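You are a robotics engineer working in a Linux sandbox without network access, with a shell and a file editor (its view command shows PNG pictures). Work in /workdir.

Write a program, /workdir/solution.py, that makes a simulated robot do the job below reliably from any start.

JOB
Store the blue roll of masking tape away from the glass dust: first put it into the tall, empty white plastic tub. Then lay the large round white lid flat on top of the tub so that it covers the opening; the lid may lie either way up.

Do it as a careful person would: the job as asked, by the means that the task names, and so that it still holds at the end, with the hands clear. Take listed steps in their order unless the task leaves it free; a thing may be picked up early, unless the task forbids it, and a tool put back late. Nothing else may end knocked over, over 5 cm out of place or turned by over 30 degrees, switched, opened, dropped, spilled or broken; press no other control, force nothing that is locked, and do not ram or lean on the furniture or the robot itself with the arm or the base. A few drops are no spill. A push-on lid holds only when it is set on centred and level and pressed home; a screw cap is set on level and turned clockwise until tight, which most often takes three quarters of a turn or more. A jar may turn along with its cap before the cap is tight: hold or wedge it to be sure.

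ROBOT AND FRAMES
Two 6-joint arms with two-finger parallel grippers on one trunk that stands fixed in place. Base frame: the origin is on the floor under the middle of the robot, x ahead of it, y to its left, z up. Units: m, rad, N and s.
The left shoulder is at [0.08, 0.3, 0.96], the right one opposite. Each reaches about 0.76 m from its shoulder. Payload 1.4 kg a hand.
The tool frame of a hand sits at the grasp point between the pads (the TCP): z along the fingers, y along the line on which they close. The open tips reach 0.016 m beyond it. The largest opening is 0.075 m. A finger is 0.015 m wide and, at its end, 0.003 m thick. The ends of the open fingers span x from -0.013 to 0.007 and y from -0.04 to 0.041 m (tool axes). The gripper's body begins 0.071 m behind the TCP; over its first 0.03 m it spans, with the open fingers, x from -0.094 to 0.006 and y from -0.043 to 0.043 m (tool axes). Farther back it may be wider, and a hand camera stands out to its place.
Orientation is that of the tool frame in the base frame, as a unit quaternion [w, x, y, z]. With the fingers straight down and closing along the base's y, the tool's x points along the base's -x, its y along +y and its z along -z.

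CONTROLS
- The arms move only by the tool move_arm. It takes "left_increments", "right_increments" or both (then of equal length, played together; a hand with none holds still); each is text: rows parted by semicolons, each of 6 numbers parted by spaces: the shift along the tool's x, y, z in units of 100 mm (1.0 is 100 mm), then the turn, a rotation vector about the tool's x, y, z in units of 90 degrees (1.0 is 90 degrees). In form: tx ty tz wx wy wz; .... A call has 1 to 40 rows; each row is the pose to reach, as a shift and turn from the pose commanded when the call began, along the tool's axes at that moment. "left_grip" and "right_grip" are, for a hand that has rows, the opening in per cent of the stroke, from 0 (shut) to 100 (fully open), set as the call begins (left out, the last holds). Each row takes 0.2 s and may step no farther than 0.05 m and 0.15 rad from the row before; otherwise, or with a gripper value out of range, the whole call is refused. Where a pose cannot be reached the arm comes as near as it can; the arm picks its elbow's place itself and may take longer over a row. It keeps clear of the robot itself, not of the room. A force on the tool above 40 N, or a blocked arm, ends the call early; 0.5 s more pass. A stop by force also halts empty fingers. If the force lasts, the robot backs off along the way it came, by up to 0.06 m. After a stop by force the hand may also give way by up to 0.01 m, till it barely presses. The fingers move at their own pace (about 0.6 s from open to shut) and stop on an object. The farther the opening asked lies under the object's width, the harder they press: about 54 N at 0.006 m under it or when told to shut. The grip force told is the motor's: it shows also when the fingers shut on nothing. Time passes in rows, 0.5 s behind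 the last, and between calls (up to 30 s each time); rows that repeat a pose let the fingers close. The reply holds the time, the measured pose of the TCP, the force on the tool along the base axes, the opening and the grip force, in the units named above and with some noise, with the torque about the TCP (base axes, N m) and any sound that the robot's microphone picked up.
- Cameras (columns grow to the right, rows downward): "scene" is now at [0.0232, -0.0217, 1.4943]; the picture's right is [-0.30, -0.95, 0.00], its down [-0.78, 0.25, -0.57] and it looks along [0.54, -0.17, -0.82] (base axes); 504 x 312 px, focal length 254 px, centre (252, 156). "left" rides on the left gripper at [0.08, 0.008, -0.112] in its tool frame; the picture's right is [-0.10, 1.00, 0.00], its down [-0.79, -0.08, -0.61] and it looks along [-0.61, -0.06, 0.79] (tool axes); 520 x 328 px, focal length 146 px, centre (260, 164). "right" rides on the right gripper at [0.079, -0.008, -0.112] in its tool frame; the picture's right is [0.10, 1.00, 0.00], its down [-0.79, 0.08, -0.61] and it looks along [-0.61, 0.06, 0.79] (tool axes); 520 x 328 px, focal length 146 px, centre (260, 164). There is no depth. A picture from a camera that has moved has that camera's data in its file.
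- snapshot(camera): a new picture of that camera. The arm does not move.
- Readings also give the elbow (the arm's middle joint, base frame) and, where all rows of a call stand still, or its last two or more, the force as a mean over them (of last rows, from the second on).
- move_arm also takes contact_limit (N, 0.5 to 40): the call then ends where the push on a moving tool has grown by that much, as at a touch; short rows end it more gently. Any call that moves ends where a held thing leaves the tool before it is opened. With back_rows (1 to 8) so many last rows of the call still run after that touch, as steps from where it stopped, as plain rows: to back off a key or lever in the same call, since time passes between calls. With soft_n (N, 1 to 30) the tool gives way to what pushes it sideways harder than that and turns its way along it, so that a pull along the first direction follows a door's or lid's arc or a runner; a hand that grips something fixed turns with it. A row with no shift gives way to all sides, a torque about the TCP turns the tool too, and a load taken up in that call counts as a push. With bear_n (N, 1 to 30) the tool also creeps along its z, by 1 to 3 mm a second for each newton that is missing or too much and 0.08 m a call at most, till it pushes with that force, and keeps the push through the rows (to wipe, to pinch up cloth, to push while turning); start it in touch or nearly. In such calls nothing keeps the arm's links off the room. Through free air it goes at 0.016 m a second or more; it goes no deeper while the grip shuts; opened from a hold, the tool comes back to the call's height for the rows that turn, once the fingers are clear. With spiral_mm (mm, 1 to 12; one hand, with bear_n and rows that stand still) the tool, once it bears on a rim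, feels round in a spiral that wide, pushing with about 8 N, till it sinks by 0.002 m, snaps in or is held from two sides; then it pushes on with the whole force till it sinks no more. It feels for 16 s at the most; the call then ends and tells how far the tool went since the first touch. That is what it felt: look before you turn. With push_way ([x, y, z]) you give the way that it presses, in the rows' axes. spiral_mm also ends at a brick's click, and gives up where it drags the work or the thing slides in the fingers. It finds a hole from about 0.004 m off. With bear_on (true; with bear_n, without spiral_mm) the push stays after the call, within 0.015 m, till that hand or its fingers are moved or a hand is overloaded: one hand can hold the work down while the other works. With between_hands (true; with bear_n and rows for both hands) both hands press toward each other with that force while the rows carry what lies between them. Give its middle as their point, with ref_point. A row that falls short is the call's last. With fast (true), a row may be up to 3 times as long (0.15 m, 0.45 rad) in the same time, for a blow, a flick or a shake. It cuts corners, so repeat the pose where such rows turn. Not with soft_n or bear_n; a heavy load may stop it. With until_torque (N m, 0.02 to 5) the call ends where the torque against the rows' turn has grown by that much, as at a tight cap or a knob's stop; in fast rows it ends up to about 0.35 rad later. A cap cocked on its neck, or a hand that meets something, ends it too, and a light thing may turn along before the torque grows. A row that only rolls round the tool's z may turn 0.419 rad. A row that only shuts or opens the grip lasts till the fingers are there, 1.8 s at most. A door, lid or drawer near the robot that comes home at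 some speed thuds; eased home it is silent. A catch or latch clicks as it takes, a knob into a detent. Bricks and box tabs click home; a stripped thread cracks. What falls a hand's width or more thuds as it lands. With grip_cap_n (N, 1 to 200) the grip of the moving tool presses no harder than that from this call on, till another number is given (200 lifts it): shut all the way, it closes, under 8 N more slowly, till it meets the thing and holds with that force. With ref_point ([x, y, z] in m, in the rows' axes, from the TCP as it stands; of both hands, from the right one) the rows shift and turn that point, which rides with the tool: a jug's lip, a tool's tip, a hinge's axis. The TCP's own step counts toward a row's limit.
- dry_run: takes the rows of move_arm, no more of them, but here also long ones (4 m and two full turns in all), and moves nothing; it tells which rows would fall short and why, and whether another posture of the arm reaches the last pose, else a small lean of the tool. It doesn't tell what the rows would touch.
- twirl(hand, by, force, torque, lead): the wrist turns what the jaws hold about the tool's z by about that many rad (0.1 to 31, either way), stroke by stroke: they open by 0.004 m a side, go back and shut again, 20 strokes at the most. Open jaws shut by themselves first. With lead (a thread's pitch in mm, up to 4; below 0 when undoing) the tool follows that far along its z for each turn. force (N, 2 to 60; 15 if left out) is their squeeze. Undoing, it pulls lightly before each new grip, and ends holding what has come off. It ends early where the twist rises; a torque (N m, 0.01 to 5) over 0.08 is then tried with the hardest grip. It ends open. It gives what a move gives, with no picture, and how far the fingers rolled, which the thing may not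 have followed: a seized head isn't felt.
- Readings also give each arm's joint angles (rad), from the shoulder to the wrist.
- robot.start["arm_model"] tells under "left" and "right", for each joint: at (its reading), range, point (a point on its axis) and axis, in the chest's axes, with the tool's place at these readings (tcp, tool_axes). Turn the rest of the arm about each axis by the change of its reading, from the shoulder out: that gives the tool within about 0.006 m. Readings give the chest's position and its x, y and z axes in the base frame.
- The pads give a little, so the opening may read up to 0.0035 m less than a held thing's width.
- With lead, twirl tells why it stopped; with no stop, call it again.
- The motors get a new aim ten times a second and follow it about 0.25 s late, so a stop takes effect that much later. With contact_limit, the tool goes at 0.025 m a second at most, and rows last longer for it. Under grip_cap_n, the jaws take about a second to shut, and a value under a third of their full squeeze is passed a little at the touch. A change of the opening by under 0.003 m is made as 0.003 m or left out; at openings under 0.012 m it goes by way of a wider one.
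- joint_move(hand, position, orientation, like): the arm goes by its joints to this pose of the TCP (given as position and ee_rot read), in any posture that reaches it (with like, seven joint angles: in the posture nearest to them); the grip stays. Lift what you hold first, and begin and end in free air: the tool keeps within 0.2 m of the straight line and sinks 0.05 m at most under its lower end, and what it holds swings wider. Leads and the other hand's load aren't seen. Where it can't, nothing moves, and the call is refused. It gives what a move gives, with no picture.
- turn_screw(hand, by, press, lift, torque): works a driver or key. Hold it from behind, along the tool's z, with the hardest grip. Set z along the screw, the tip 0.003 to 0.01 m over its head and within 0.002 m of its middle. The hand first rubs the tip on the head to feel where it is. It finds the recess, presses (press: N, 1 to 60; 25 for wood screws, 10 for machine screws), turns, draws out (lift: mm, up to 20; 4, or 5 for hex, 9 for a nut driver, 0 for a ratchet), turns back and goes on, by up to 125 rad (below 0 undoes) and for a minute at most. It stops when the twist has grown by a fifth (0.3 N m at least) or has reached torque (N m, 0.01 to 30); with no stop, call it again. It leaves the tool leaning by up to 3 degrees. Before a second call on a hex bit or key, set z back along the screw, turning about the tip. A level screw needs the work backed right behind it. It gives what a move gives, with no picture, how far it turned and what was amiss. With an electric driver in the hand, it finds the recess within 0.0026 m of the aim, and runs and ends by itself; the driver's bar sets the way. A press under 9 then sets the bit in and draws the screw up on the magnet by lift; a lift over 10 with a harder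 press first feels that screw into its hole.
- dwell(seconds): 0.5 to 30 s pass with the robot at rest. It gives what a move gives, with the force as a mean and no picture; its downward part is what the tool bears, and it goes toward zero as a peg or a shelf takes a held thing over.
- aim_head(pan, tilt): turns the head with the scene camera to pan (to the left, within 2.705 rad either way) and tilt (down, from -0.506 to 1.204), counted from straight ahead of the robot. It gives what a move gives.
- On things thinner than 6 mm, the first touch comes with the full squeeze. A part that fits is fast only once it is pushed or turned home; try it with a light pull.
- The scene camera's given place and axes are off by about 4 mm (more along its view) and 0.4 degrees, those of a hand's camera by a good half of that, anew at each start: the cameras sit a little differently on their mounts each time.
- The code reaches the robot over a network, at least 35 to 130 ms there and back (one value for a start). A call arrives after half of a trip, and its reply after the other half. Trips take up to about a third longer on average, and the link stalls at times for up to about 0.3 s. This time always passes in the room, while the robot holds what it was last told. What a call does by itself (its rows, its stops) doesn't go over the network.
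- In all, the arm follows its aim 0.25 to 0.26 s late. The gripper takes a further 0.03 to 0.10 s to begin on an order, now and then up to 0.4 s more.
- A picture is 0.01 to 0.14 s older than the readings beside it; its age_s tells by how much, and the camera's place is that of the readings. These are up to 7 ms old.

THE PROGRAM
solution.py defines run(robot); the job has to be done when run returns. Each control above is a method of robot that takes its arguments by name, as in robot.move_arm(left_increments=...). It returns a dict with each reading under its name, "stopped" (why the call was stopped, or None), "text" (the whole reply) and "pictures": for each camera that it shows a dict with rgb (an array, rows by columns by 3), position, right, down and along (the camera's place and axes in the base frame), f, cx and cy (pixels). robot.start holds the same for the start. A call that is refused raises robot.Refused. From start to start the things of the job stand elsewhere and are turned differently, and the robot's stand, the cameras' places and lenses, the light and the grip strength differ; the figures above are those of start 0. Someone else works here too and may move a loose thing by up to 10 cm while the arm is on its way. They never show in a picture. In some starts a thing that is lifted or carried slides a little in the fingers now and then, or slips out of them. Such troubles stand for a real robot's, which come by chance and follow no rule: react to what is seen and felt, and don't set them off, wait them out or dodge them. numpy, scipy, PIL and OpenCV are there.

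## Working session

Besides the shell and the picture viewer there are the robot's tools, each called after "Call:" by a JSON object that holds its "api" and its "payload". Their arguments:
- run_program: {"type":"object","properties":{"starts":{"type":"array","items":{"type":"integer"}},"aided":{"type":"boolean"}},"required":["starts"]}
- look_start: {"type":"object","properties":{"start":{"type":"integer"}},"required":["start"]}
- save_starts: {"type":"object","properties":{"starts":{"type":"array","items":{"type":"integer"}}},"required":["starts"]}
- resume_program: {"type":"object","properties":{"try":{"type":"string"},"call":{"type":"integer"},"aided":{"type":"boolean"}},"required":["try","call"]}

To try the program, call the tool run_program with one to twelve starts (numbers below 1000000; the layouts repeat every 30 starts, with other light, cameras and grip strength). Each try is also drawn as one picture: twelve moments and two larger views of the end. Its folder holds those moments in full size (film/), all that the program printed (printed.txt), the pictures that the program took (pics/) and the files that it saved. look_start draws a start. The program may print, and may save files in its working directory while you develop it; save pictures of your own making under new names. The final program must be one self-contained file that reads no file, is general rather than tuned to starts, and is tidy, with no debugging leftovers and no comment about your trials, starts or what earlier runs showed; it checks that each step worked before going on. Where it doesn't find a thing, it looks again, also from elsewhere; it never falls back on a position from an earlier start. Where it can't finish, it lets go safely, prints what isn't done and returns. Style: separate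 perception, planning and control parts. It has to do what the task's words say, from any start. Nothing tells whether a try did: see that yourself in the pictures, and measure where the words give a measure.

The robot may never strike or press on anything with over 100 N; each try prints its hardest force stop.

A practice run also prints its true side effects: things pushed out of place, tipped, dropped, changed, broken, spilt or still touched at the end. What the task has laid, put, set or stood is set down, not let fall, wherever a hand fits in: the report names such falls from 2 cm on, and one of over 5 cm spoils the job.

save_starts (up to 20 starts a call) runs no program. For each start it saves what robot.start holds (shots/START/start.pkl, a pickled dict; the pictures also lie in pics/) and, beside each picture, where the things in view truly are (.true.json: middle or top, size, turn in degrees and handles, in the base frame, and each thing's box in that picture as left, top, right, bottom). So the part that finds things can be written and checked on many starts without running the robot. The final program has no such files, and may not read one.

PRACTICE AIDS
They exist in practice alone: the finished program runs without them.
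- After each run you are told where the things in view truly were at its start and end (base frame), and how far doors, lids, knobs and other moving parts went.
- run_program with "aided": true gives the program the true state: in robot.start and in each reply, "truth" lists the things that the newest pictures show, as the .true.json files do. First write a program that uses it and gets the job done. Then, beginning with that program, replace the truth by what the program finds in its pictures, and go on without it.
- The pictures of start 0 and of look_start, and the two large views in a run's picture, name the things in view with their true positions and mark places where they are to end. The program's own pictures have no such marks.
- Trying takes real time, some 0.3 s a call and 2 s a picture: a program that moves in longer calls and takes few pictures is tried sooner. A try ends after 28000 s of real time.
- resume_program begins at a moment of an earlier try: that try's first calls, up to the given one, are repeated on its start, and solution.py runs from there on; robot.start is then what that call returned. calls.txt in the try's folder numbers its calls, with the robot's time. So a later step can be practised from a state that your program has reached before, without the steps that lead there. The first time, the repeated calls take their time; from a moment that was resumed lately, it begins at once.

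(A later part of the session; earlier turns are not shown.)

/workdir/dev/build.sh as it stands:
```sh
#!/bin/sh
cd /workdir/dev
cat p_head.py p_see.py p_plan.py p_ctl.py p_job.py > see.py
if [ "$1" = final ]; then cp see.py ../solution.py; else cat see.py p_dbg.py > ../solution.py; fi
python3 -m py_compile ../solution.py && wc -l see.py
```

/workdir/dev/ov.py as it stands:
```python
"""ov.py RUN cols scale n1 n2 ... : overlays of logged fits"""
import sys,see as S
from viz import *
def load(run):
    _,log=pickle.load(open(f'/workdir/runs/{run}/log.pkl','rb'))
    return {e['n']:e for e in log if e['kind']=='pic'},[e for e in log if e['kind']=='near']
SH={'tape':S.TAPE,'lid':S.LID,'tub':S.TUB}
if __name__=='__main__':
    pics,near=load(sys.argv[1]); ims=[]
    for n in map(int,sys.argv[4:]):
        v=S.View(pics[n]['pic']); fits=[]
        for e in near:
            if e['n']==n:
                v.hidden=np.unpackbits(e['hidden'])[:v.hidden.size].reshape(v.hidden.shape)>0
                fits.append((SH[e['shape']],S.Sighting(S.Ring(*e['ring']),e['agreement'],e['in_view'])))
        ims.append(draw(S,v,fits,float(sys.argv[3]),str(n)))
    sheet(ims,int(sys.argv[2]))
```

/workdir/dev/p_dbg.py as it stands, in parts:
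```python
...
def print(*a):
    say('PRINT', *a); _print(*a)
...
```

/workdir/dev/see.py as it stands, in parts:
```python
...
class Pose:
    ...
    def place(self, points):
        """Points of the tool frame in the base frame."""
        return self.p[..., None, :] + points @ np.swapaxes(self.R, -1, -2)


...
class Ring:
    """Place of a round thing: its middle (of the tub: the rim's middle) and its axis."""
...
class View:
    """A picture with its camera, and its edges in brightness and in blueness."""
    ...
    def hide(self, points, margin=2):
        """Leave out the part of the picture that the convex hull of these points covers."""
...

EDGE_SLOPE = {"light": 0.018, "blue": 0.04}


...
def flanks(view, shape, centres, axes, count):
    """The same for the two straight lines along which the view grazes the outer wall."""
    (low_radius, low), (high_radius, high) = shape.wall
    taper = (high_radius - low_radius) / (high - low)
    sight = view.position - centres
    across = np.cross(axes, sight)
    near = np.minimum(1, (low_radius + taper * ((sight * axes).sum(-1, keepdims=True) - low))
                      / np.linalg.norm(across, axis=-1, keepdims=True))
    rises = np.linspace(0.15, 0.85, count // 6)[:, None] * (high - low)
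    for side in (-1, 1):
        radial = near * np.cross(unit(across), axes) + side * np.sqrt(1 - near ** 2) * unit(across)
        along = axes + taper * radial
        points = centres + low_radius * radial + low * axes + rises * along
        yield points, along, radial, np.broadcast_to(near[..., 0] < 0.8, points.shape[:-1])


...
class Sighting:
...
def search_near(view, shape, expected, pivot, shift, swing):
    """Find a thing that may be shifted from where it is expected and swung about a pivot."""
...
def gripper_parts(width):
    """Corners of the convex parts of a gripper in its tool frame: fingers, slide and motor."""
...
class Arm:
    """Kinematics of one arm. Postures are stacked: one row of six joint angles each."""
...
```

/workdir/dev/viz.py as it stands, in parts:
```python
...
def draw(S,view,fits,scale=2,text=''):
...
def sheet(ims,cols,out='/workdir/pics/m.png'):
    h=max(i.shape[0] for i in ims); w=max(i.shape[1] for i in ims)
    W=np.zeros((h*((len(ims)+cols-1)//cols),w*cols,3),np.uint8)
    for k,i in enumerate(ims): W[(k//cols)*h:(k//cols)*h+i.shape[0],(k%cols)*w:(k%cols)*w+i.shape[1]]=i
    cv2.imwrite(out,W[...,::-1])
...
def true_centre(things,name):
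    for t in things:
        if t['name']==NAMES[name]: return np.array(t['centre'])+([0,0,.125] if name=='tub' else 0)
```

Call:
{"api": "run_program", "payload": {"starts": [22,23,24,25,27,28,29,49], "aided": true}}

```text
start 22: the program ran to its end; ended at 233 s after 136 calls; force stops 0; side effects: none; picture: runs/013_start22/film.png
truly, at the start (base frame, m): masking tape middle [0.555, 0.135, 0.752], turned 160.0 degrees; kiln wash tub middle [0.443, -0.474, 0.865], turned -1.0 degrees; kiln wash tub lid middle [0.501, -0.108, 0.749], turned 11.0 degrees; marker pen middle [0.5, 0.32, 0.749], turned -90.0 degrees; coral base on its handle middle [0.674, 0.391, 0.767], turned -90.0 degrees; ultraviolet hand lamp middle [0.655, -0.177, 0.754], turned -90.0 degrees; lid middle [0.735, -0.295, 0.81], turned -90.0 degrees; spark lighter middle [0.655, 0.058, 0.75], turned -90.0 degrees; quench jar middle [0.725, -0.38, 0.79], turned -90.0 degrees; coral frit jar middle [0.735, -0.295, 0.776], turned -90.0 degrees; lighter button middle [0.655, 0.087, 0.761], slid to -0.0 (shut 0.0, open 0.006); lid middle [0.75, -0.23, 0.81], turned -90.0 degrees; scrap glass tin middle [0.7, -0.485, 0.77], turned -90.0 degrees; cobalt frit jar middle [0.75, -0.23, 0.776], turned -90.0 degrees; glass mashing tweezers middle [0.7, 0.075, 0.748], turned -90.0 degrees; hood fan switch middle [0.615, 0.64, 0.777], turned to 0.0 degrees (shut 0.0, open 90.0)
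truly, at the end (base frame, m): masking tape middle [0.459, -0.482, 0.756], turned 113.0 degrees; kiln wash tub middle [0.444, -0.474, 0.865], turned 0.0 degrees; kiln wash tub lid middle [0.447, -0.475, 0.999], turned -43.0 degrees
truly, parts that move: lighter button slides from 0 (shut) to 6 (open) mm: -0 at the start, -0 to -0 on the way, -0 at the end; hood fan switch turns from 0 (shut) to 90 (open) degrees: 0 at the start, 0 to 0 on the way, 0 at the end; tweezer arm turns from 0 (shut) to 5 (open) degrees: -0 at the start, -0 to -0 on the way, -0 at the end; ultraviolet lamp slider slides from 0 (shut) to 8 (open) mm: -0 at the start, -0 to -0 on the way, -0 at the end; kiln door turns from 0 (shut) to 92 (open) degrees: 0 at the start, 0 to 0 on the way, 0 at the end; kiln rod flap turns from 0 (shut) to 120 (open) degrees: -0 at the start, -0 to -0 on the way, -0 at the end; top drawer slides from 0 (shut) to 290 (open) mm: 0 at the start, 0 to 0 on the way, 0 at the end
Setback: the tape left the left hand.
Setback: the tape isn't where it was.
Done: the tape is in the tub and the lid covers it.

start 23: the program ran to its end; ended at 131 s after 70 calls; force stops 0; side effects: none; picture: runs/013_start23/film.png
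truly, at the start (base frame, m): masking tape middle [0.463, 0.245, 0.752], turned 55.0 degrees; kiln wash tub middle [0.495, -0.289, 0.865], turned -108.0 degrees; kiln wash tub lid middle [0.477, 0.001, 0.749], turned 63.0 degrees; marker pen middle [0.5, 0.42, 0.749], turned -90.0 degrees; spark lighter middle [0.655, 0.158, 0.75], turned -90.0 degrees; lighter button middle [0.655, 0.187, 0.761], slid to -0.0 (shut 0.0, open 0.006); coral base on its handle middle [0.674, 0.491, 0.767], turned -90.0 degrees; glass mashing tweezers middle [0.7, 0.175, 0.748], turned -90.0 degrees; tweezer arm middle [0.712, 0.153, 0.748], turned to -0.0 degrees (shut 0.0, open 5.0); tungsten pick middle [0.745, 0.19, 0.747], turned -90.0 degrees; ultraviolet hand lamp middle [0.655, -0.077, 0.754], turned -90.0 degrees; graphite reamer middle [0.775, 0.188, 0.749], turned -90.0 degrees; quench jar middle [0.725, -0.28, 0.79], turned -90.0 degrees; scrap glass tin middle [0.7, -0.385, 0.77], turned -90.0 degrees; lid middle [0.735, -0.195, 0.81], turned -90.0 degrees
truly, at the end (base frame, m): masking tape middle [0.481, -0.307, 0.756], turned 126.0 degrees; kiln wash tub middle [0.496, -0.289, 0.865], turned -108.0 degrees; kiln wash tub lid middle [0.5, -0.289, 0.999], turned 83.0 degrees
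truly, parts that move: lighter button slides from 0 (shut) to 6 (open) mm: -0 at the start, -0 to -0 on the way, -0 at the end; tweezer arm turns from 0 (shut) to 5 (open) degrees: -0 at the start, -0 to -0 on the way, -0 at the end; ultraviolet lamp slider slides from 0 (shut) to 8 (open) mm: -0 at the start, -0 to -0 on the way, -0 at the end; kiln door turns from 0 (shut) to 92 (open) degrees: 0 at the start, 0 to 0 on the way, 0 at the end; kiln rod flap turns from 0 (shut) to 120 (open) degrees: -0 at the start, -0 to -0 on the way, -0 at the end
Done: the tape is in the tub and the lid covers it.

start 24: the program ran to its end; ended at 163 s after 84 calls; force stops 0; side effects: none; picture: runs/013_start24/film.png
truly, at the start (base frame, m): masking tape middle [0.537, 0.174, 0.752], turned 63.0 degrees; kiln wash tub middle [0.539, -0.408, 0.865], turned 54.0 degrees; kiln wash tub lid middle [0.506, -0.057, 0.749], turned -93.0 degrees; marker pen middle [0.55, 0.37, 0.749], turned -90.0 degrees; coral base on its handle middle [0.724, 0.441, 0.767], turned -90.0 degrees; spark lighter middle [0.705, 0.108, 0.75], turned -90.0 degrees; lighter button middle [0.705, 0.137, 0.761], slid to -0.0 (shut 0.0, open 0.006); glass mashing tweezers middle [0.75, 0.125, 0.748], turned -90.0 degrees; tweezer arm middle [0.762, 0.103, 0.748], turned to -0.0 degrees (shut 0.0, open 5.0); tungsten pick middle [0.795, 0.14, 0.747], turned -90.0 degrees
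truly, at the end (base frame, m): masking tape middle [0.543, -0.387, 0.756], turned -116.0 degrees; kiln wash tub middle [0.537, -0.406, 0.865], turned 54.0 degrees; kiln wash tub lid middle [0.536, -0.407, 0.999], turned -168.0 degrees
truly, parts that move: lighter button slides from 0 (shut) to 6 (open) mm: -0 at the start, -0 to -0 on the way, -0 at the end; tweezer arm turns from 0 (shut) to 5 (open) degrees: -0 at the start, -0 to -0 on the way, -0 at the end; kiln door turns from 0 (shut) to 92 (open) degrees: 0 at the start, 0 to 0 on the way, 0 at the end; kiln rod flap turns from 0 (shut) to 120 (open) degrees: -0 at the start, -0 to -0 on the way, -0 at the end; ultraviolet lamp slider slides from 0 (shut) to 8 (open) mm: -0 at the start, -0 to -0 on the way, -0 at the end
Setback: the lid left the right hand.
Done: the tape is in the tub and the lid covers it.

start 25: the program ran to its end; ended at 138 s after 70 calls; force stops 0; side effects: none; picture: runs/013_start25/film.png
truly, at the start (base frame, m): masking tape middle [0.521, 0.281, 0.752], turned 178.0 degrees; kiln wash tub middle [0.535, -0.278, 0.865], turned 126.0 degrees; kiln wash tub lid middle [0.51, 0.038, 0.749], turned 92.0 degrees; marker pen middle [0.55, 0.42, 0.749], turned -90.0 degrees; spark lighter middle [0.705, 0.158, 0.75], turned -90.0 degrees; lighter button middle [0.705, 0.187, 0.761], slid to -0.0 (shut 0.0, open 0.006); coral base on its handle middle [0.724, 0.491, 0.767], turned -90.0 degrees; glass mashing tweezers middle [0.75, 0.175, 0.748], turned -90.0 degrees; tweezer arm middle [0.762, 0.153, 0.748], turned to -0.0 degrees (shut 0.0, open 5.0); tungsten pick middle [0.795, 0.19, 0.747], turned -90.0 degrees
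truly, at the end (base frame, m): masking tape middle [0.514, -0.268, 0.756], turned -30.0 degrees; kiln wash tub middle [0.535, -0.278, 0.865], turned 127.0 degrees; kiln wash tub lid middle [0.535, -0.278, 0.999], turned 57.0 degrees
truly, parts that move: lighter button slides from 0 (shut) to 6 (open) mm: -0 at the start, -0 to -0 on the way, -0 at the end; tweezer arm turns from 0 (shut) to 5 (open) degrees: -0 at the start, -0 to -0 on the way, -0 at the end; hood fan switch turns from 0 (shut) to 90 (open) degrees: 0 at the start, 0 to 0 on the way, 0 at the end; ultraviolet lamp slider slides from 0 (shut) to 8 (open) mm: -0 at the start, -0 to -0 on the way, -0 at the end; kiln rod flap turns from 0 (shut) to 120 (open) degrees: -0 at the start, -0 to -0 on the way, -0 at the end; kiln door turns from 0 (shut) to 92 (open) degrees: 0 at the start, 0 to 0 on the way, 0 at the end
Done: the tape is in the tub and the lid covers it.

start 27: the program ran to its end; ended at 268 s after 144 calls; force stops 0; side effects: none; picture: runs/013_start27/film.png
truly, at the start (base frame, m): masking tape middle [0.533, 0.227, 0.752], turned -155.0 degrees; kiln wash tub middle [0.483, -0.316, 0.865], turned -35.0 degrees; kiln wash tub lid middle [0.489, -0.014, 0.749], turned -14.0 degrees; marker pen middle [0.5, 0.42, 0.749], turned -90.0 degrees
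truly, at the end (base frame, m): masking tape middle [0.49, -0.335, 0.8], turned 75.0 degrees; kiln wash tub middle [0.483, -0.316, 0.865], turned -35.0 degrees; kiln wash tub lid middle [0.482, -0.312, 0.999], turned -20.0 degrees
truly, parts that move: tweezer arm turns from 0 (shut) to 5 (open) degrees: -0 at the start, -0 to -0 on the way, -0 at the end; lighter button slides from 0 (shut) to 6 (open) mm: -0 at the start, -0 to -0 on the way, -0 at the end; ultraviolet lamp slider slides from 0 (shut) to 8 (open) mm: -0 at the start, -0 to -0 on the way, -0 at the end; kiln door turns from 0 (shut) to 92 (open) degrees: 0 at the start, 0 to 0 on the way, 0 at the end; kiln rod flap turns from 0 (shut) to 120 (open) degrees: -0 at the start, -0 to -0 on the way, -0 at the end
Setback: the tape isn't where it was.
Setback: the lid has moved.
Setback: the lid left the right hand.
Done: the tape is in the tub and the lid covers it.

start 28: the program ran to its end; ended at 328 s after 138 calls; force stops 0; side effects: none; picture: runs/013_start28/film.png
truly, at the start (base frame, m): masking tape middle [0.495, 0.082, 0.752], turned 24.0 degrees; kiln wash tub middle [0.55, -0.412, 0.865], turned -54.0 degrees; kiln wash tub lid middle [0.532, -0.13, 0.749], turned -10.0 degrees; marker pen middle [0.55, 0.32, 0.749], turned -90.0 degrees; coral base on its handle middle [0.724, 0.391, 0.767], turned -90.0 degrees; spark lighter middle [0.705, 0.058, 0.75], turned -90.0 degrees; lighter button middle [0.705, 0.087, 0.761], slid to -0.0 (shut 0.0, open 0.006); ultraviolet hand lamp middle [0.705, -0.177, 0.754], turned -90.0 degrees; glass mashing tweezers middle [0.75, 0.075, 0.748], turned -90.0 degrees; hood fan switch middle [0.665, 0.64, 0.777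], turned to 0.0 degrees (shut 0.0, open 90.0)
truly, at the end (base frame, m): masking tape middle [0.542, -0.403, 0.756], turned 29.0 degrees; kiln wash tub middle [0.552, -0.415, 0.865], turned -53.0 degrees; kiln wash tub lid middle [0.555, -0.414, 0.999], turned -3.0 degrees
truly, parts that move: lighter button slides from 0 (shut) to 6 (open) mm: -0 at the start, -0 to -0 on the way, -0 at the end; hood fan switch turns from 0 (shut) to 90 (open) degrees: 0 at the start, 0 to 0 on the way, 0 at the end; tweezer arm turns from 0 (shut) to 5 (open) degrees: -0 at the start, -0 to -0 on the way, -0 at the end; ultraviolet lamp slider slides from 0 (shut) to 8 (open) mm: -0 at the start, -0 to -0 on the way, -0 at the end; kiln door turns from 0 (shut) to 92 (open) degrees: 0 at the start, 0 to 0 on the way, 0 at the end; kiln rod flap turns from 0 (shut) to 120 (open) degrees: -0 at the start, -0 to -0 on the way, -0 at the end
Setback: the tape has moved.
Setback: the tape has moved.
Setback: the tape has moved.
Setback: the tape has moved.
Done: the tape is in the tub and the lid covers it.

start 29: the program ran to its end; ended at 198 s after 101 calls; force stops 0; side effects: none; picture: runs/013_start29/film.png
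truly, at the start (base frame, m): masking tape middle [0.537, 0.248, 0.752], turned -81.0 degrees; kiln wash tub middle [0.508, -0.291, 0.865], turned -104.0 degrees; kiln wash tub lid middle [0.494, 0.046, 0.749], turned -9.0 degrees; marker pen middle [0.5, 0.42, 0.749], turned -90.0 degrees; spark lighter middle [0.655, 0.158, 0.75], turned -90.0 degrees; lighter button middle [0.655, 0.187, 0.761], slid to -0.0 (shut 0.0, open 0.006); coral base on its handle middle [0.674, 0.491, 0.767], turned -90.0 degrees; glass mashing tweezers middle [0.7, 0.175, 0.748], turned -90.0 degrees; tweezer arm middle [0.712, 0.153, 0.748], turned to -0.0 degrees (shut 0.0, open 5.0); tungsten pick middle [0.745, 0.19, 0.747], turned -90.0 degrees; graphite reamer middle [0.775, 0.188, 0.749], turned -90.0 degrees; scrap glass tin middle [0.7, -0.385, 0.77], turned -90.0 degrees; ultraviolet hand lamp middle [0.655, -0.077, 0.754], turned -90.0 degrees; quench jar middle [0.725, -0.28, 0.79], turned -90.0 degrees; lid middle [0.735, -0.195, 0.81], turned -90.0 degrees
truly, at the end (base frame, m): masking tape middle [0.529, -0.281, 0.756], turned -57.0 degrees; kiln wash tub middle [0.507, -0.291, 0.865], turned -104.0 degrees; kiln wash tub lid middle [0.508, -0.29, 0.999], turned -24.0 degrees
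truly, parts that move: lighter button slides from 0 (shut) to 6 (open) mm: -0 at the start, -0 to -0 on the way, -0 at the end; tweezer arm turns from 0 (shut) to 5 (open) degrees: -0 at the start, -0 to -0 on the way, -0 at the end; ultraviolet lamp slider slides from 0 (shut) to 8 (open) mm: -0 at the start, -0 to -0 on the way, -0 at the end; kiln door turns from 0 (shut) to 92 (open) degrees: 0 at the start, 0 to 0 on the way, 0 at the end; kiln rod flap turns from 0 (shut) to 120 (open) degrees: -0 at the start, -0 to -0 on the way, -0 at the end
Setback: the lid left the right hand.
Setback: the lid left the right hand.
Done: the tape is in the tub and the lid covers it.

start 49: the program ran to its end; ended at 175 s after 83 calls; force stops 0; side effects: none; picture: runs/013_start49/film.png
truly, at the start (base frame, m): masking tape middle [0.272, 0.211, 0.752], turned -118.0 degrees; kiln wash tub middle [0.617, -0.154, 0.865], turned -70.0 degrees; kiln wash tub lid middle [0.445, 0.049, 0.749], turned -45.0 degrees; lighter button middle [0.437, 0.277, 0.761], slid to -0.0 (shut 0.0, open 0.006); spark lighter middle [0.458, 0.256, 0.75], turned -45.0 degrees; glass mashing tweezers middle [0.477, 0.301, 0.748], turned -45.0 degrees; tweezer arm middle [0.501, 0.294, 0.748], turned to -0.0 degrees (shut 0.0, open 5.0); tungsten pick middle [0.499, 0.343, 0.747], turned -45.0 degrees; graphite reamer middle [0.521, 0.362, 0.749], turned -45.0 degrees; coral base on its handle middle [0.235, 0.505, 0.767], turned -45.0 degrees; graphite paddle middle [0.582, 0.373, 0.75], turned -45.0 degrees; marker pen middle [0.163, 0.332, 0.749], turned -45.0 degrees; blue wave on its handle middle [0.429, 0.518, 0.77], turned 46.0 degrees; ultraviolet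 hand lamp middle [0.624, 0.09, 0.754], turned -45.0 degrees; frit dish middle [0.693, 0.205, 0.753], turned -45.0 degrees; green turtle on its handle middle [0.399, 0.604, 0.748], turned 45.0 degrees
truly, at the end (base frame, m): masking tape middle [0.628, -0.135, 0.8], turned -77.0 degrees; kiln wash tub middle [0.617, -0.154, 0.865], turned -70.0 degrees; kiln wash tub lid middle [0.618, -0.156, 0.999], turned -51.0 degrees; coral base on its handle middle [0.235, 0.505, 0.767], turned -45.0 degrees; marker pen middle [0.163, 0.332, 0.749], turned -45.0 degrees; clear glass tube middle [0.297, 0.692, 0.766], turned 45.0 degrees; thin clear rod middle [0.276, 0.714, 0.761], turned 45.0 degrees; white glass rod middle [0.228, 0.752, 0.761], turned 45.0 degrees; luminescent green rod middle [0.258, 0.739, 0.761], turned 45.0 degrees; coral glass rod middle [0.205, 0.772, 0.761], turned 45.0 degrees; rod rack middle [0.244, 0.746, 0.753], turned -45.0 degrees; sea green glass rod middle [0.196, 0.805, 0.761], turned 45.0 degrees; blue wave on its handle middle [0.429, 0.518, 0.77], turned 46.0 degrees; green turtle on its handle middle [0.399, 0.604, 0.748], turned 45.0 degrees
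truly, parts that move: lighter button slides from 0 (shut) to 6 (open) mm: -0 at the start, -0 to -0 on the way, -0 at the end; tweezer arm turns from 0 (shut) to 5 (open) degrees: -0 at the start, -0 to -0 on the way, -0 at the end; hood fan switch turns from 0 (shut) to 90 (open) degrees: 0 at the start, 0 to 0 on the way, 0 at the end; ultraviolet lamp slider slides from 0 (shut) to 8 (open) mm: -0 at the start, -0 to -0 on the way, -0 at the end
Setback: the tape has moved.
Done: the tape is in the tub and the lid covers it.
```

```bash
cd /workdir && python3 - <<'E'
import re,glob
for d in sorted(glob.glob('runs/013*')):
    L=[re.sub(r'\s+',' ',l.strip()) for l in open(d+'/trace.txt')]
    print('==',d[5:])
    for i,l in enumerate(L):
        if 'Setback' in l:
            for x in L[i-3:i+1]: print('  ',x[:150])
            print('   ->',next((x for x in L[i:] if ' level tape' in x or ' level lid' in x),'')[:100])
        if 'HEARD' in l or 'OFFSET [' in l or ' arc ' in l: print('  ',l[:120])
E
```

```text
== 013_start22
   34.6 grip left 0 w 0.0184 F [1.7, -0.2, 1.3]
   36.7 STOP stopped in row 6 (left hand): the held thing left the tool; the commanded pose is now the measured one
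   36.7 move left to [566. 176.9 864.8] err [ -0.1 0.1 -39. ] [ 0. 3.2 3.5 -6.1 -0. -0.1] w 0.0 F [-0.4, 0.4, 0.4]
   36.7 PRINT Setback: the tape left the left hand.
   -> 44.5 pic 5 level tape 0.7525 [563.2 134. 752.5] err [ 7.2 -6. 0.5]
   53.9 sight tape [553.3 136.5 754.4] skew [0.9 5.7 0. ] err [-2.7 -3.5 2.4]
   56.2 move left to [523. 172.5 814.3] err [-0.4 1.5 -0.6] [-0.2 0.1 -0.1 0.3 -0.1 -0.1] w 0.0451 F [5.7, -0.8, -1.5]
   56.2 pic 7 near tape score 0.20 agr 0.22 view 0.75 d [ 18.5 -19.1 30.8] dlean 8.1
   56.2 PRINT Setback: the tape isn't where it was.
   -> 67.0 pic 8 level tape 0.7525 [592.3 207.3 752.5] err [ 7.3 -6.7 0.5]
   175.8 pic 26 arc [-4.8 6.3 0.3] agr 0.87 view 0.35
   184.8 OFFSET [ 5.5 -2.1 0. ] true [ 4. 0. 999.]
   199.6 pic 33 arc [ 3. -2.6 -0.2] agr 0.88 view 0.39
   208.8 OFFSET [ 6.9 -0.1 0. ] true [ 5. 2. 999.]
   223.6 pic 40 arc [ 3.1 -3.2 -0.3] agr 0.89 view 0.38
   232.6 OFFSET [ 4.6 -2.7 0. ] true [ 3. -1. 999.]
== 013_start23
   120.6 pic 19 arc [-0.2 -5.6 0. ] agr 0.71 view 0.39
   130.4 OFFSET [ 4.5 -1. 0. ] true [ 4. 0. 999.]
== 013_start24
   115.7 grip right 0 w 0.002 F [0.4, 0.4, 1.9]
   118.1 STOP stopped in row 8 (right hand): the held thing left the tool; the commanded pose is now the measured one
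   118.1 move right to [ 507.9 -161.9 865.4] err [ 0.9 -0.6 -13. ] [ 0. 1.2 1.5 -2.8 0.3 0. ] w 0.0 F [0.3, -0.3, -0.3]
   118.1 PRINT Setback: the lid left the right hand.
   -> 126.3 pic 17 level lid 0.749 [525.7 -77.5 749. ] err [ 3.7 -3.5 -0. ]
   153.0 pic 23 arc [-1.2 -2.7 -0.1] agr 0.87 view 0.40
   162.4 OFFSET [ 1.4 -1.9 0. ] true [ -1. -1. 999.]
== 013_start25
   126.6 pic 19 arc [-1.6 -2.4 0. ] agr 0.85 view 0.41
   137.9 OFFSET [ 2.1 -0.8 0. ] true [ 0. 0. 999.]
== 013_start27
   34.3 grip right 75 w 0.0563 F [1.1, -1.6, 1.8]
   45.5 move right to [487.7 143.9 960. ] err [-2.5 1.2 -1.1] [ 0.4 0. 0.2 0. 0.5 -0.3] w 0.0563 F [-0.6, 0.1, 2.6]
   45.5 pic 6 near tape score 0.28 agr 0.31 view 0.65 d [33.8 -4.2 20.9] dlean 11.0
   45.5 PRINT Setback: the tape isn't where it was.
   -> 126.5 pic 15 level lid 0.749 [492.9 -13.2 749. ] err [3.9 0.8 0. ]
   136.4 sight lid [484.9 -6.3 760.8] skew [-4. 5.6 0. ] err [-4.1 7.7 11.8]
   138.2 move right to [ 466.6 -109.9 823.7] err [-1.6 -0.3 -0.9] [ 0.1 -0.1 0.2 0.1 0.2 0.4] w 0.0284 F [1.2, 0.2, 1.3]
   138.2 pic 17 near lid score 0.70 agr 0.75 view 0.75 d [10.5 59.1 8.6] dlean 0.8
   138.2 PRINT Setback: the lid has moved.
   -> 149.5 pic 18 level lid 0.749 [522.6 75.5 749. ] err [3.6 2.5 0. ]
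   167.5 grip right 0 w 0.0036 F [-2.4, -1.8, 2.3]
   169.7 STOP stopped in row 6 (right hand): the held thing left the tool; the commanded pose is now the measured one
   169.7 move right to [551.5 -12.5 878.1] err [ -0.4 -2.1 -34.8] [-0.1 2.4 3.4 -5. 0.1 -0.1] w 0.0 F [0.0, 1.0, 0.0]
   169.7 PRINT Setback: the lid left the right hand.
   -> 180.5 pic 22 level lid 0.749 [523.1 66.3 749. ] err [4.1 2.3 0. ]
   208.0 pic 28 arc [ 0.4 -9.8 -0.3] agr 0.59 view 0.41
   217.6 OFFSET [ 7.1 -1.4 0. ] true [ 4. 1. 999.]
   233.1 pic 35 arc [ 3.6 2.9 -0.1] agr 0.85 view 0.37
   243.1 OFFSET [3.3 4.5 0. ] true [ 1. 6. 999.]
   258.7 pic 42 arc [1.7 3.7 0.4] agr 0.87 view 0.36
   268.4 OFFSET [0.6 2.6 0. ] true [ -1. 4. 999.]
== 013_start28
   26.8 sight tape [492.5 87.5 749.4] skew [ 1.3 -0. 0. ] err [-2.5 5.5 -2.6]
   29.2 move left to [508.6 131.6 809.4] err [ 1.8 1.1 -1.3] [-0.1 0.4 -0.3 -0.1 0.4 -0.1] w 0.0446 F [-0.7, -1.1, 1.4]
   29.2 pic 3 near tape score 0.53 agr 0.55 view 0.83 d [ 58.1 22.5 -11.6] dlean 8.8
   29.2 PRINT Setback: the tape has moved.
   -> 40.0 pic 4 level tape 0.7525 [571.6 119.6 752.5] err [-7.4 0.6 0.5]
   74.8 sight tape [528. 121.9 894.8] skew [-4.5 -0.3 0. ] err [ 8. 9.9 -10.2]
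   77.2 move right to [464.5 53. 894.9] err [1.5 1.6 1.2] [-0. 0.2 -0.6 0.2 0. -0.2] w 0.0554 F [-1.7, -2.2, 3.4]
   77.2 pic 10 near tape score 0.88 agr 0.90 view 0.87 d [ 0.9 20.4 4.9] dlean 1.3
   77.2 PRINT Setback: the tape has moved.
   -> 204.9 pic 18 level tape 0.7525 [592.3 113.9 752.5] err [-6.7 0.9 0.5]
   119.3 sight tape [529. 121.5 899. ] skew [-2.3 -1.1 0. ] err [ 8. 9.5 -4. ]
   120.8 move right to [484.6 68.6 899. ] err [-0.7 0.9 2.9] [ 0.1 -0.2 0.1 -0.3 -0.1 0.1] w 0.0554 F [-2.0, -0.6, -0.7]
   120.8 pic 14 near tape score 0.85 agr 0.88 view 0.87 d [ 1.1 16.6 1.3] dlean 2.1
   120.8 PRINT Setback: the tape has moved.
   -> 204.9 pic 18 level tape 0.7525 [592.3 113.9 752.5] err [-6.7 0.9 0.5]
   159.8 sight tape [529.3 116.3 890.4] skew [-4.7 -0. 0. ] err [ 10.3 9.3 -10.6]
   162.2 move right to [465.9 47.4 890.5] err [1.2 1.2 1.7] [-0. 0.4 -0.5 -0.5 -0. -0.5] w 0.0554 F [-2.2, -2.3, 3.1]
   162.2 pic 17 near tape score 0.91 agr 0.93 view 0.87 d [ 0.6 20.3 4.6] dlean 0.9
   162.2 PRINT Setback: the tape has moved.
   -> 204.9 pic 18 level tape 0.7525 [592.3 113.9 752.5] err [-6.7 0.9 0.5]
   317.6 pic 36 arc [ 2.5 -0.8 0. ] agr 0.83 view 0.34
   328.0 OFFSET [ 3.6 -0.2 0. ] true [ 3. 1. 999.]
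== 013_start29
   116.6 hold lid [ 7.2 101.4 9.5] [-50.2 0.1 -86.5] truth [492. 43. 841.]
   119.0 STOP stopped in row 6 (right hand): the held thing left the tool; the commanded pose is now the measured one
   119.0 move right to [ 483.6 -227.5 1070.7] err [ 19.8 111.9 -78. ] [ 12. 6. 9.9 -17.9 -2.4 -3.7] w 0.0 F [0.3, 1.1, -1.2]
   119.0 PRINT Setback: the lid left the right hand.
   -> 126.9 pic 18 level lid 0.749 [507.7 -88.2 749. ] err [ 3.7 1.8 -0. ]
   144.8 grip right 0 w 0.0015 F [-0.5, -1.1, 1.9]
   147.2 STOP stopped in row 9 (right hand): the held thing left the tool; the commanded pose is now the measured one
   147.2 move right to [438.8 4.9 875.3] err [-0.2 0.8 -0.8] [-0. 0.3 -0.3 0.3 -0.3 -0.1] w 0.0 F [0.5, -0.5, -2.3]
   147.2 PRINT Setback: the lid left the right hand.
   -> 156.7 pic 22 level lid 0.749 [505.2 -57.1 749. ] err [3.2 0.9 0. ]
   186.8 pic 28 arc [4.1 9.5 0.4] agr 0.88 view 0.31
   198.1 OFFSET [3.2 0.7 0. ] true [ 1. 1. 999.]
== 013_start49
   53.5 sight tape [310.7 263.4 984. ] skew [-5.4 0.1 0. ] err [-10.3 8.4 9. ]
   55.9 move right to [290.2 171.9 984. ] err [-0.4 -0.2 -4.6] [ 0. 0.2 0.2 0.5 -0.1 -0.1] w 0.0554 F [0.6, -2.4, 1.0]
   55.9 pic 7 near tape score 0.88 agr 0.95 view 0.72 d [-6.1 23.6 1.9] dlean 2.5
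   55.9 PRINT Setback: the tape has moved.
   -> 135.8 pic 16 level lid 0.749 [443.2 40.8 749. ] err [-1.8 -8.2 0. ]
   163.0 pic 22 arc [ 1.2 -3.8 -0.4] agr 0.70 view 0.49
   175.3 OFFSET [ 3.4 -2.3 0. ] true [ 1. -2. 999.]
```

```bash
cd /workdir/dev && cat > ovm.py <<'E'
"""ovm.py cols scale RUN:n ..."""
from ov import *
ims=[]
for a in sys.argv[3:]:
    run,ns=a.split(':'); pics,near=load(run)
    for n in map(int,ns.split(',')):
        v=S.View(pics[n]['pic']); fits=[]
        for e in near:
            if e['n']==n:
                v.hidden=np.unpackbits(e['hidden'])[:v.hidden.size].reshape(v.hidden.shape)>0
                fits.append((SH[e['shape']],S.Sighting(S.Ring(*e['ring']),e['agreement'],e['in_view'])))
        ims.append(draw(S,v,fits,float(sys.argv[2]),run+' '+str(n)))
sheet(ims,int(sys.argv[1]))
E
python3 ovm.py 3 0.95 013_start28:9,10 013_start27:6 013_start49:6,7 013_start27:7; sed 's/  */ /g' ../runs/013_start28/trace.txt | awk '$1>58 && $1<260' | grep -E 'near|sight|hold|PLAN|PRINT' | cut -c1-130;  sed 's/  */ /g' ../runs/013_start27/trace.txt | awk '$1>28 && $1<95' | grep -E 'near|sight|hold|PLAN|PRINT' | cut -c1-130
```

```text
 59.5 pic 8 near tape score 0.77 agr 0.87 view 0.61 d [4.8 0.4 1.3] dlean 0.7
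 59.5 hold tape [ -0.6 -45.8 9.7] [-42.1 1.3 -90.7] truth [579. 123. 837.]
 74.8 pic 9 near tape score 0.75 agr 0.86 view 0.59 d [ 5.3 16.7 1. ] dlean 4.5
 74.8 sight tape [528. 121.9 894.8] skew [-4.5 -0.3 0. ] err [ 8. 9.9 -10.2]
 77.2 pic 10 near tape score 0.88 agr 0.90 view 0.87 d [ 0.9 20.4 4.9] dlean 1.3
 77.2 PRINT Setback: the tape has moved.
116.9 pic 12 near tape score 0.74 agr 0.85 view 0.56 d [ 6.4 12.5 0.3] dlean 3.5
116.9 sight tape [529.8 118.9 896.7] skew [-3.4 -0.9 0. ] err [ 8.8 6.9 -6.3]
119.3 pic 13 near tape score 0.86 agr 0.88 view 0.91 d [-0.8 2.6 0.8] dlean 1.1
119.3 sight tape [529. 121.5 899. ] skew [-2.3 -1.1 0. ] err [ 8. 9.5 -4. ]
120.8 pic 14 near tape score 0.85 agr 0.88 view 0.87 d [ 1.1 16.6 1.3] dlean 2.1
120.8 PRINT Setback: the tape has moved.
159.8 pic 16 near tape score 0.75 agr 0.87 view 0.56 d [ 6.9 11.7 -3.3] dlean 4.7
159.8 sight tape [529.3 116.3 890.4] skew [-4.7 -0. 0. ] err [ 10.3 9.3 -10.6]
162.2 pic 17 near tape score 0.91 agr 0.93 view 0.87 d [ 0.6 20.3 4.6] dlean 0.9
162.2 PRINT Setback: the tape has moved.
204.9 PLAN tape left [ 5.5 -47. 7.9] slant 35 at [622.5 149.9 762.1] carrier right [ 0. -1. 0.] cost 0.4 5.6
215.1 pic 19 near tape score 0.82 agr 0.83 view 0.93 d [ 4.1 -0.6 -1.8] dlean 1.7
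215.1 sight tape [597.6 116.9 749.8] skew [ 1.6 -0.5 0. ] err [-1.4 3.9 -2.2]
217.5 pic 20 near tape score 0.80 agr 0.80 view 0.99 d [ 3. -0.4 -0.1] dlean 0.2
217.5 sight tape [600.6 116.3 749.7] skew [ 1.4 -0.6 0. ] err [ 1.6 3.3 -2.3]
219.1 pic 21 near tape score 0.78 agr 0.80 view 0.88 d [ 1. -0.9 -0.3] dlean 0.3
219.1 sight tape [601.7 115.3 749.3] skew [ 1.3 -0.8 0. ] err [ 2.7 2.3 -2.7]
225.0 pic 22 near tape score 0.69 agr 0.78 view 0.60 d [ 4.3 -1.9 5.3] dlean 0.2
225.0 hold tape [ -1.2 -45.9 5.9] [-57.6 0.1 -81.7] truth [595. 117. 835.]
240.4 pic 23 near tape score 0.71 agr 0.86 view 0.49 d [-4. 6. -2.2] dlean 1.5
240.4 sight tape [598.2 119.9 896. ] skew [-1.4 -0.4 0. ] err [ 1.2 1.9 -2. ]
242.8 pic 24 near tape score 0.90 agr 0.92 view 0.91 d [ 2.7 5. -1.3] dlean 0.5
242.8 sight tape [600.8 124.9 894.2] skew [-1.4 0.1 0. ] err [ 3.8 7.9 -3.8]
244.7 pic 25 near tape score 0.80 agr 0.82 view 0.90 d [ 0.8 -0.9 0.1] dlean 1.1
244.7 sight tape [601.7 124. 895.6] skew [-0.6 -0.7 0. ] err [ 4.7 7. -2.4]
 29.5 pic 5 near tape score 0.77 agr 0.86 view 0.61 d [ 8.4 -1. 0.7] dlean 3.4
 29.5 hold tape [ -3.6 -48. 12.2] [-37.6 3. -92.6] truth [537. 228. 845.]
 45.5 pic 6 near tape score 0.28 agr 0.31 view 0.65 d [33.8 -4.2 20.9] dlean 11.0
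 45.5 PRINT Setback: the tape isn't where it was.
 82.0 pic 8 near tape score 0.68 agr 0.82 view 0.49 d [-24.8 7.2 31.7] dlean 6.9
 82.0 sight tape [510.3 228. 923.6] skew [-3.8 5.8 0. ] err [-25.7 0. 34.6]
 84.0 pic 9 near tape score 0.80 agr 0.91 view 0.60 d [-1. 2.8 -3.9] dlean 0.8
 84.0 sight tape [508.9 230.6 920.9] skew [-3.3 5.2 0. ] err [-26.1 2.6 31.9]
 85.6 pic 10 near tape score 0.86 agr 0.95 view 0.66 d [ 0.1 -1.1 -0.7] dlean 0.6
 85.6 sight tape [509. 229.5 920.8] skew [-3.1 4.6 0. ] err [-26. 1.5 31.8]
```

View /workdir/pics/m.png

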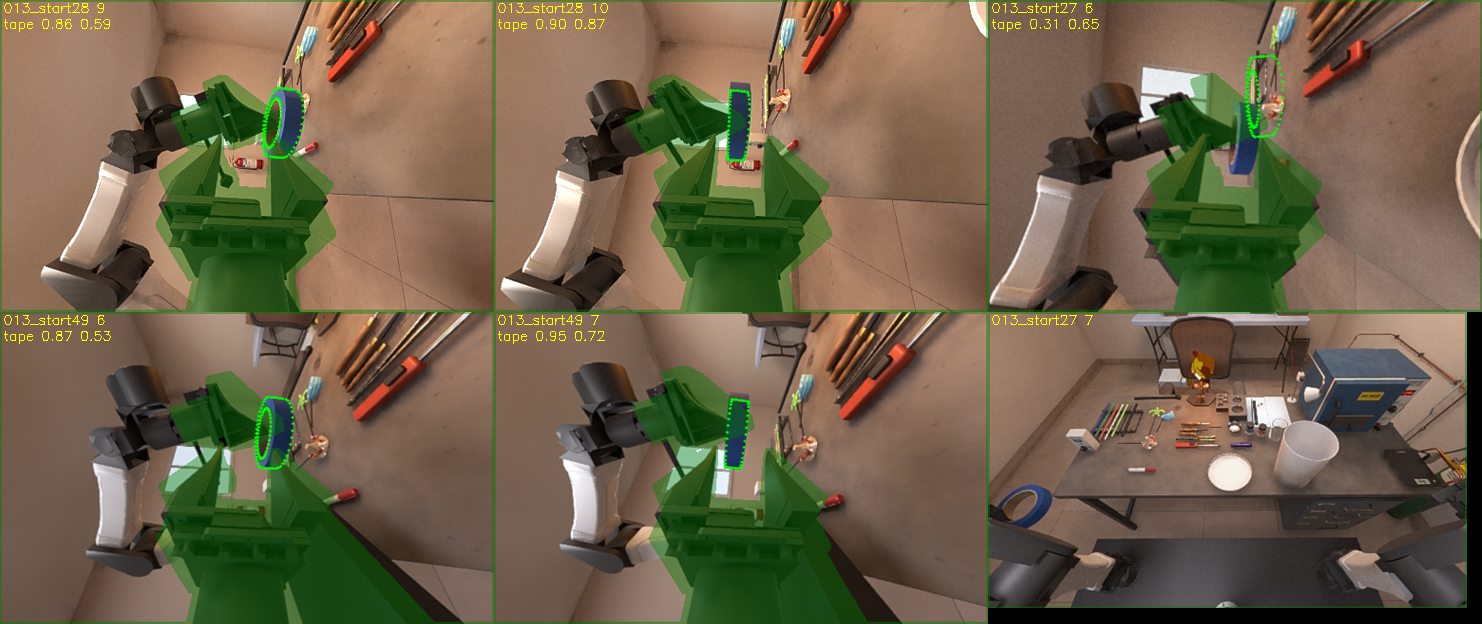

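```bash
cd /workdir/dev && python3 - <<'E'
s=open('p_see.py').read()
s=s.replace("np.linspace(0.15, 0.85, count // 6)[:, None]","np.linspace(0.15, 0.85, count // FL)[:, None]").replace("EDGE_SLOPE = {","FL = 6\nEDGE_SLOPE = {")
open('p_see.py','w').write(s)
E
./build.sh; cat > t21.py <<'E'
import see as S,glob,sys
from ov import *
from multiprocessing import Pool
np.set_printoptions(precision=1,suppress=True,linewidth=200)
def view_of(p,arms):
    v=S.View(p['pic']); r=p['readings']; side=p['camera']; v.hide(S.PLATE)
    pose=arms[side].pose(np.array(r[side+'_joint angles'])[S.Arm.JOINTS])
    for part in S.gripper_parts(r[side+'_width']): v.hide(pose.place(part))
    return v,pose
def one(run):
    am,_=pickle.load(open(run+'/log.pkl','rb')); arms={s:S.Arm(am,s) for s in('left','right')}
    pics,near=load(run.split('/')[-1]); out=[]
    es=[e for e in near if e['shape']=='tape' and pics[e['n']]['camera']=='right' and pics[e['n']]['readings']['right_width']>.05 and .8<e['ring'][0][2]]
    for e in es:
        v,pose=view_of(pics[e['n']],arms); ex=S.Ring(*e['expected']); row=[]
        first=not any(x['n']==e['n']-1 for x in es)
        for fl,sh in ((6,.008),(3,.015 if first else .005),(2,.015 if first else .005)):
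            S.FL=fl; f=S.search_near(v,S.TAPE,ex,e['pivot'],sh,.06); row.append((f.score,(f.ring.centre-true_centre(pics[e['n']]['truth'],'tape'))*1000))
        out.append((run[14:],e['n'],first,row))
    return out
if __name__=='__main__':
    R=sum(Pool(8).map(one,sorted(glob.glob('/workdir/runs/01*'))),[]); J=[[],[],[]]; SC=[[],[],[]]
    for k,(run,n,first,row) in enumerate(R):
        jumps=[0 if first else np.linalg.norm(a[1]-b[1]) for a,b in zip(row,R[k-1][3])]
        for i in range(3):
            SC[i].append(row[i][0])
            if not first: J[i].append(jumps[i])
        if max(jumps)>12 or min(r[0] for r in row)<.6: print(run,n,first,' | '.join('%.2f %s %.0f'%(*r,j) for r,j in zip(row,jumps)))
    for i in range(3): print('jump mean %.1f max %.1f'%(np.mean(J[i]),max(J[i])),'score mean %.2f min %.2f'%(np.mean(SC[i]),min(SC[i])),len(J[i]))
E
nproc; time OMP_NUM_THREADS=1 python3 t21.py
```

```text
1264 see.py
2
012_start22 7 False 0.92 [ 13.4  13.  -15.6] 12 | 0.93 [ 13.1  12.1 -16. ] 11 | 0.94 [ 13.2  12.3 -15.4] 11
013_start27 6 True 0.37 [-12.3  -3.1  38.2] 0 | 0.83 [-22.4   5.1  35.5] 0 | 0.85 [-22.4   5.   35.5] 0
013_start28 10 False 0.86 [ 9.1 30.5 -0.2] 18 | 0.85 [ 8.5 29.7 -1. ] 17 | 0.87 [ 8.6 29.9 -1.1] 14
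013_start28 14 False 0.84 [ 9.1 26.3 -1.4] 17 | 0.85 [ 6.9  5.8 -2.3] 3 | 0.88 [ 6.7  5.5 -2.4] 2
013_start28 17 False 0.85 [10.1 28.1 -1.1] 14 | 0.87 [10.4 28.8 -1.1] 15 | 0.89 [10.6 29.  -1.1] 15
013_start49 7 False 0.83 [-14.8  25.9  20.5] 14 | 0.82 [-15.3  27.3  20.7] 15 | 0.74 [-10.3  12.7  18.9] 1
013_start49 11 False 0.73 [-9.3 11.2 17.1] 13 | 0.78 [-9.4 10.  17. ] 5 | 0.82 [-9.4  9.8 17.2] 4
jump mean 5.3 max 17.7 score mean 0.80 min 0.37 59
jump mean 4.7 max 16.6 score mean 0.82 min 0.63 59
jump mean 4.5 max 14.7 score mean 0.83 min 0.62 59
real	0m35.272s
user	1m4.613s
sys	0m2.110s
```

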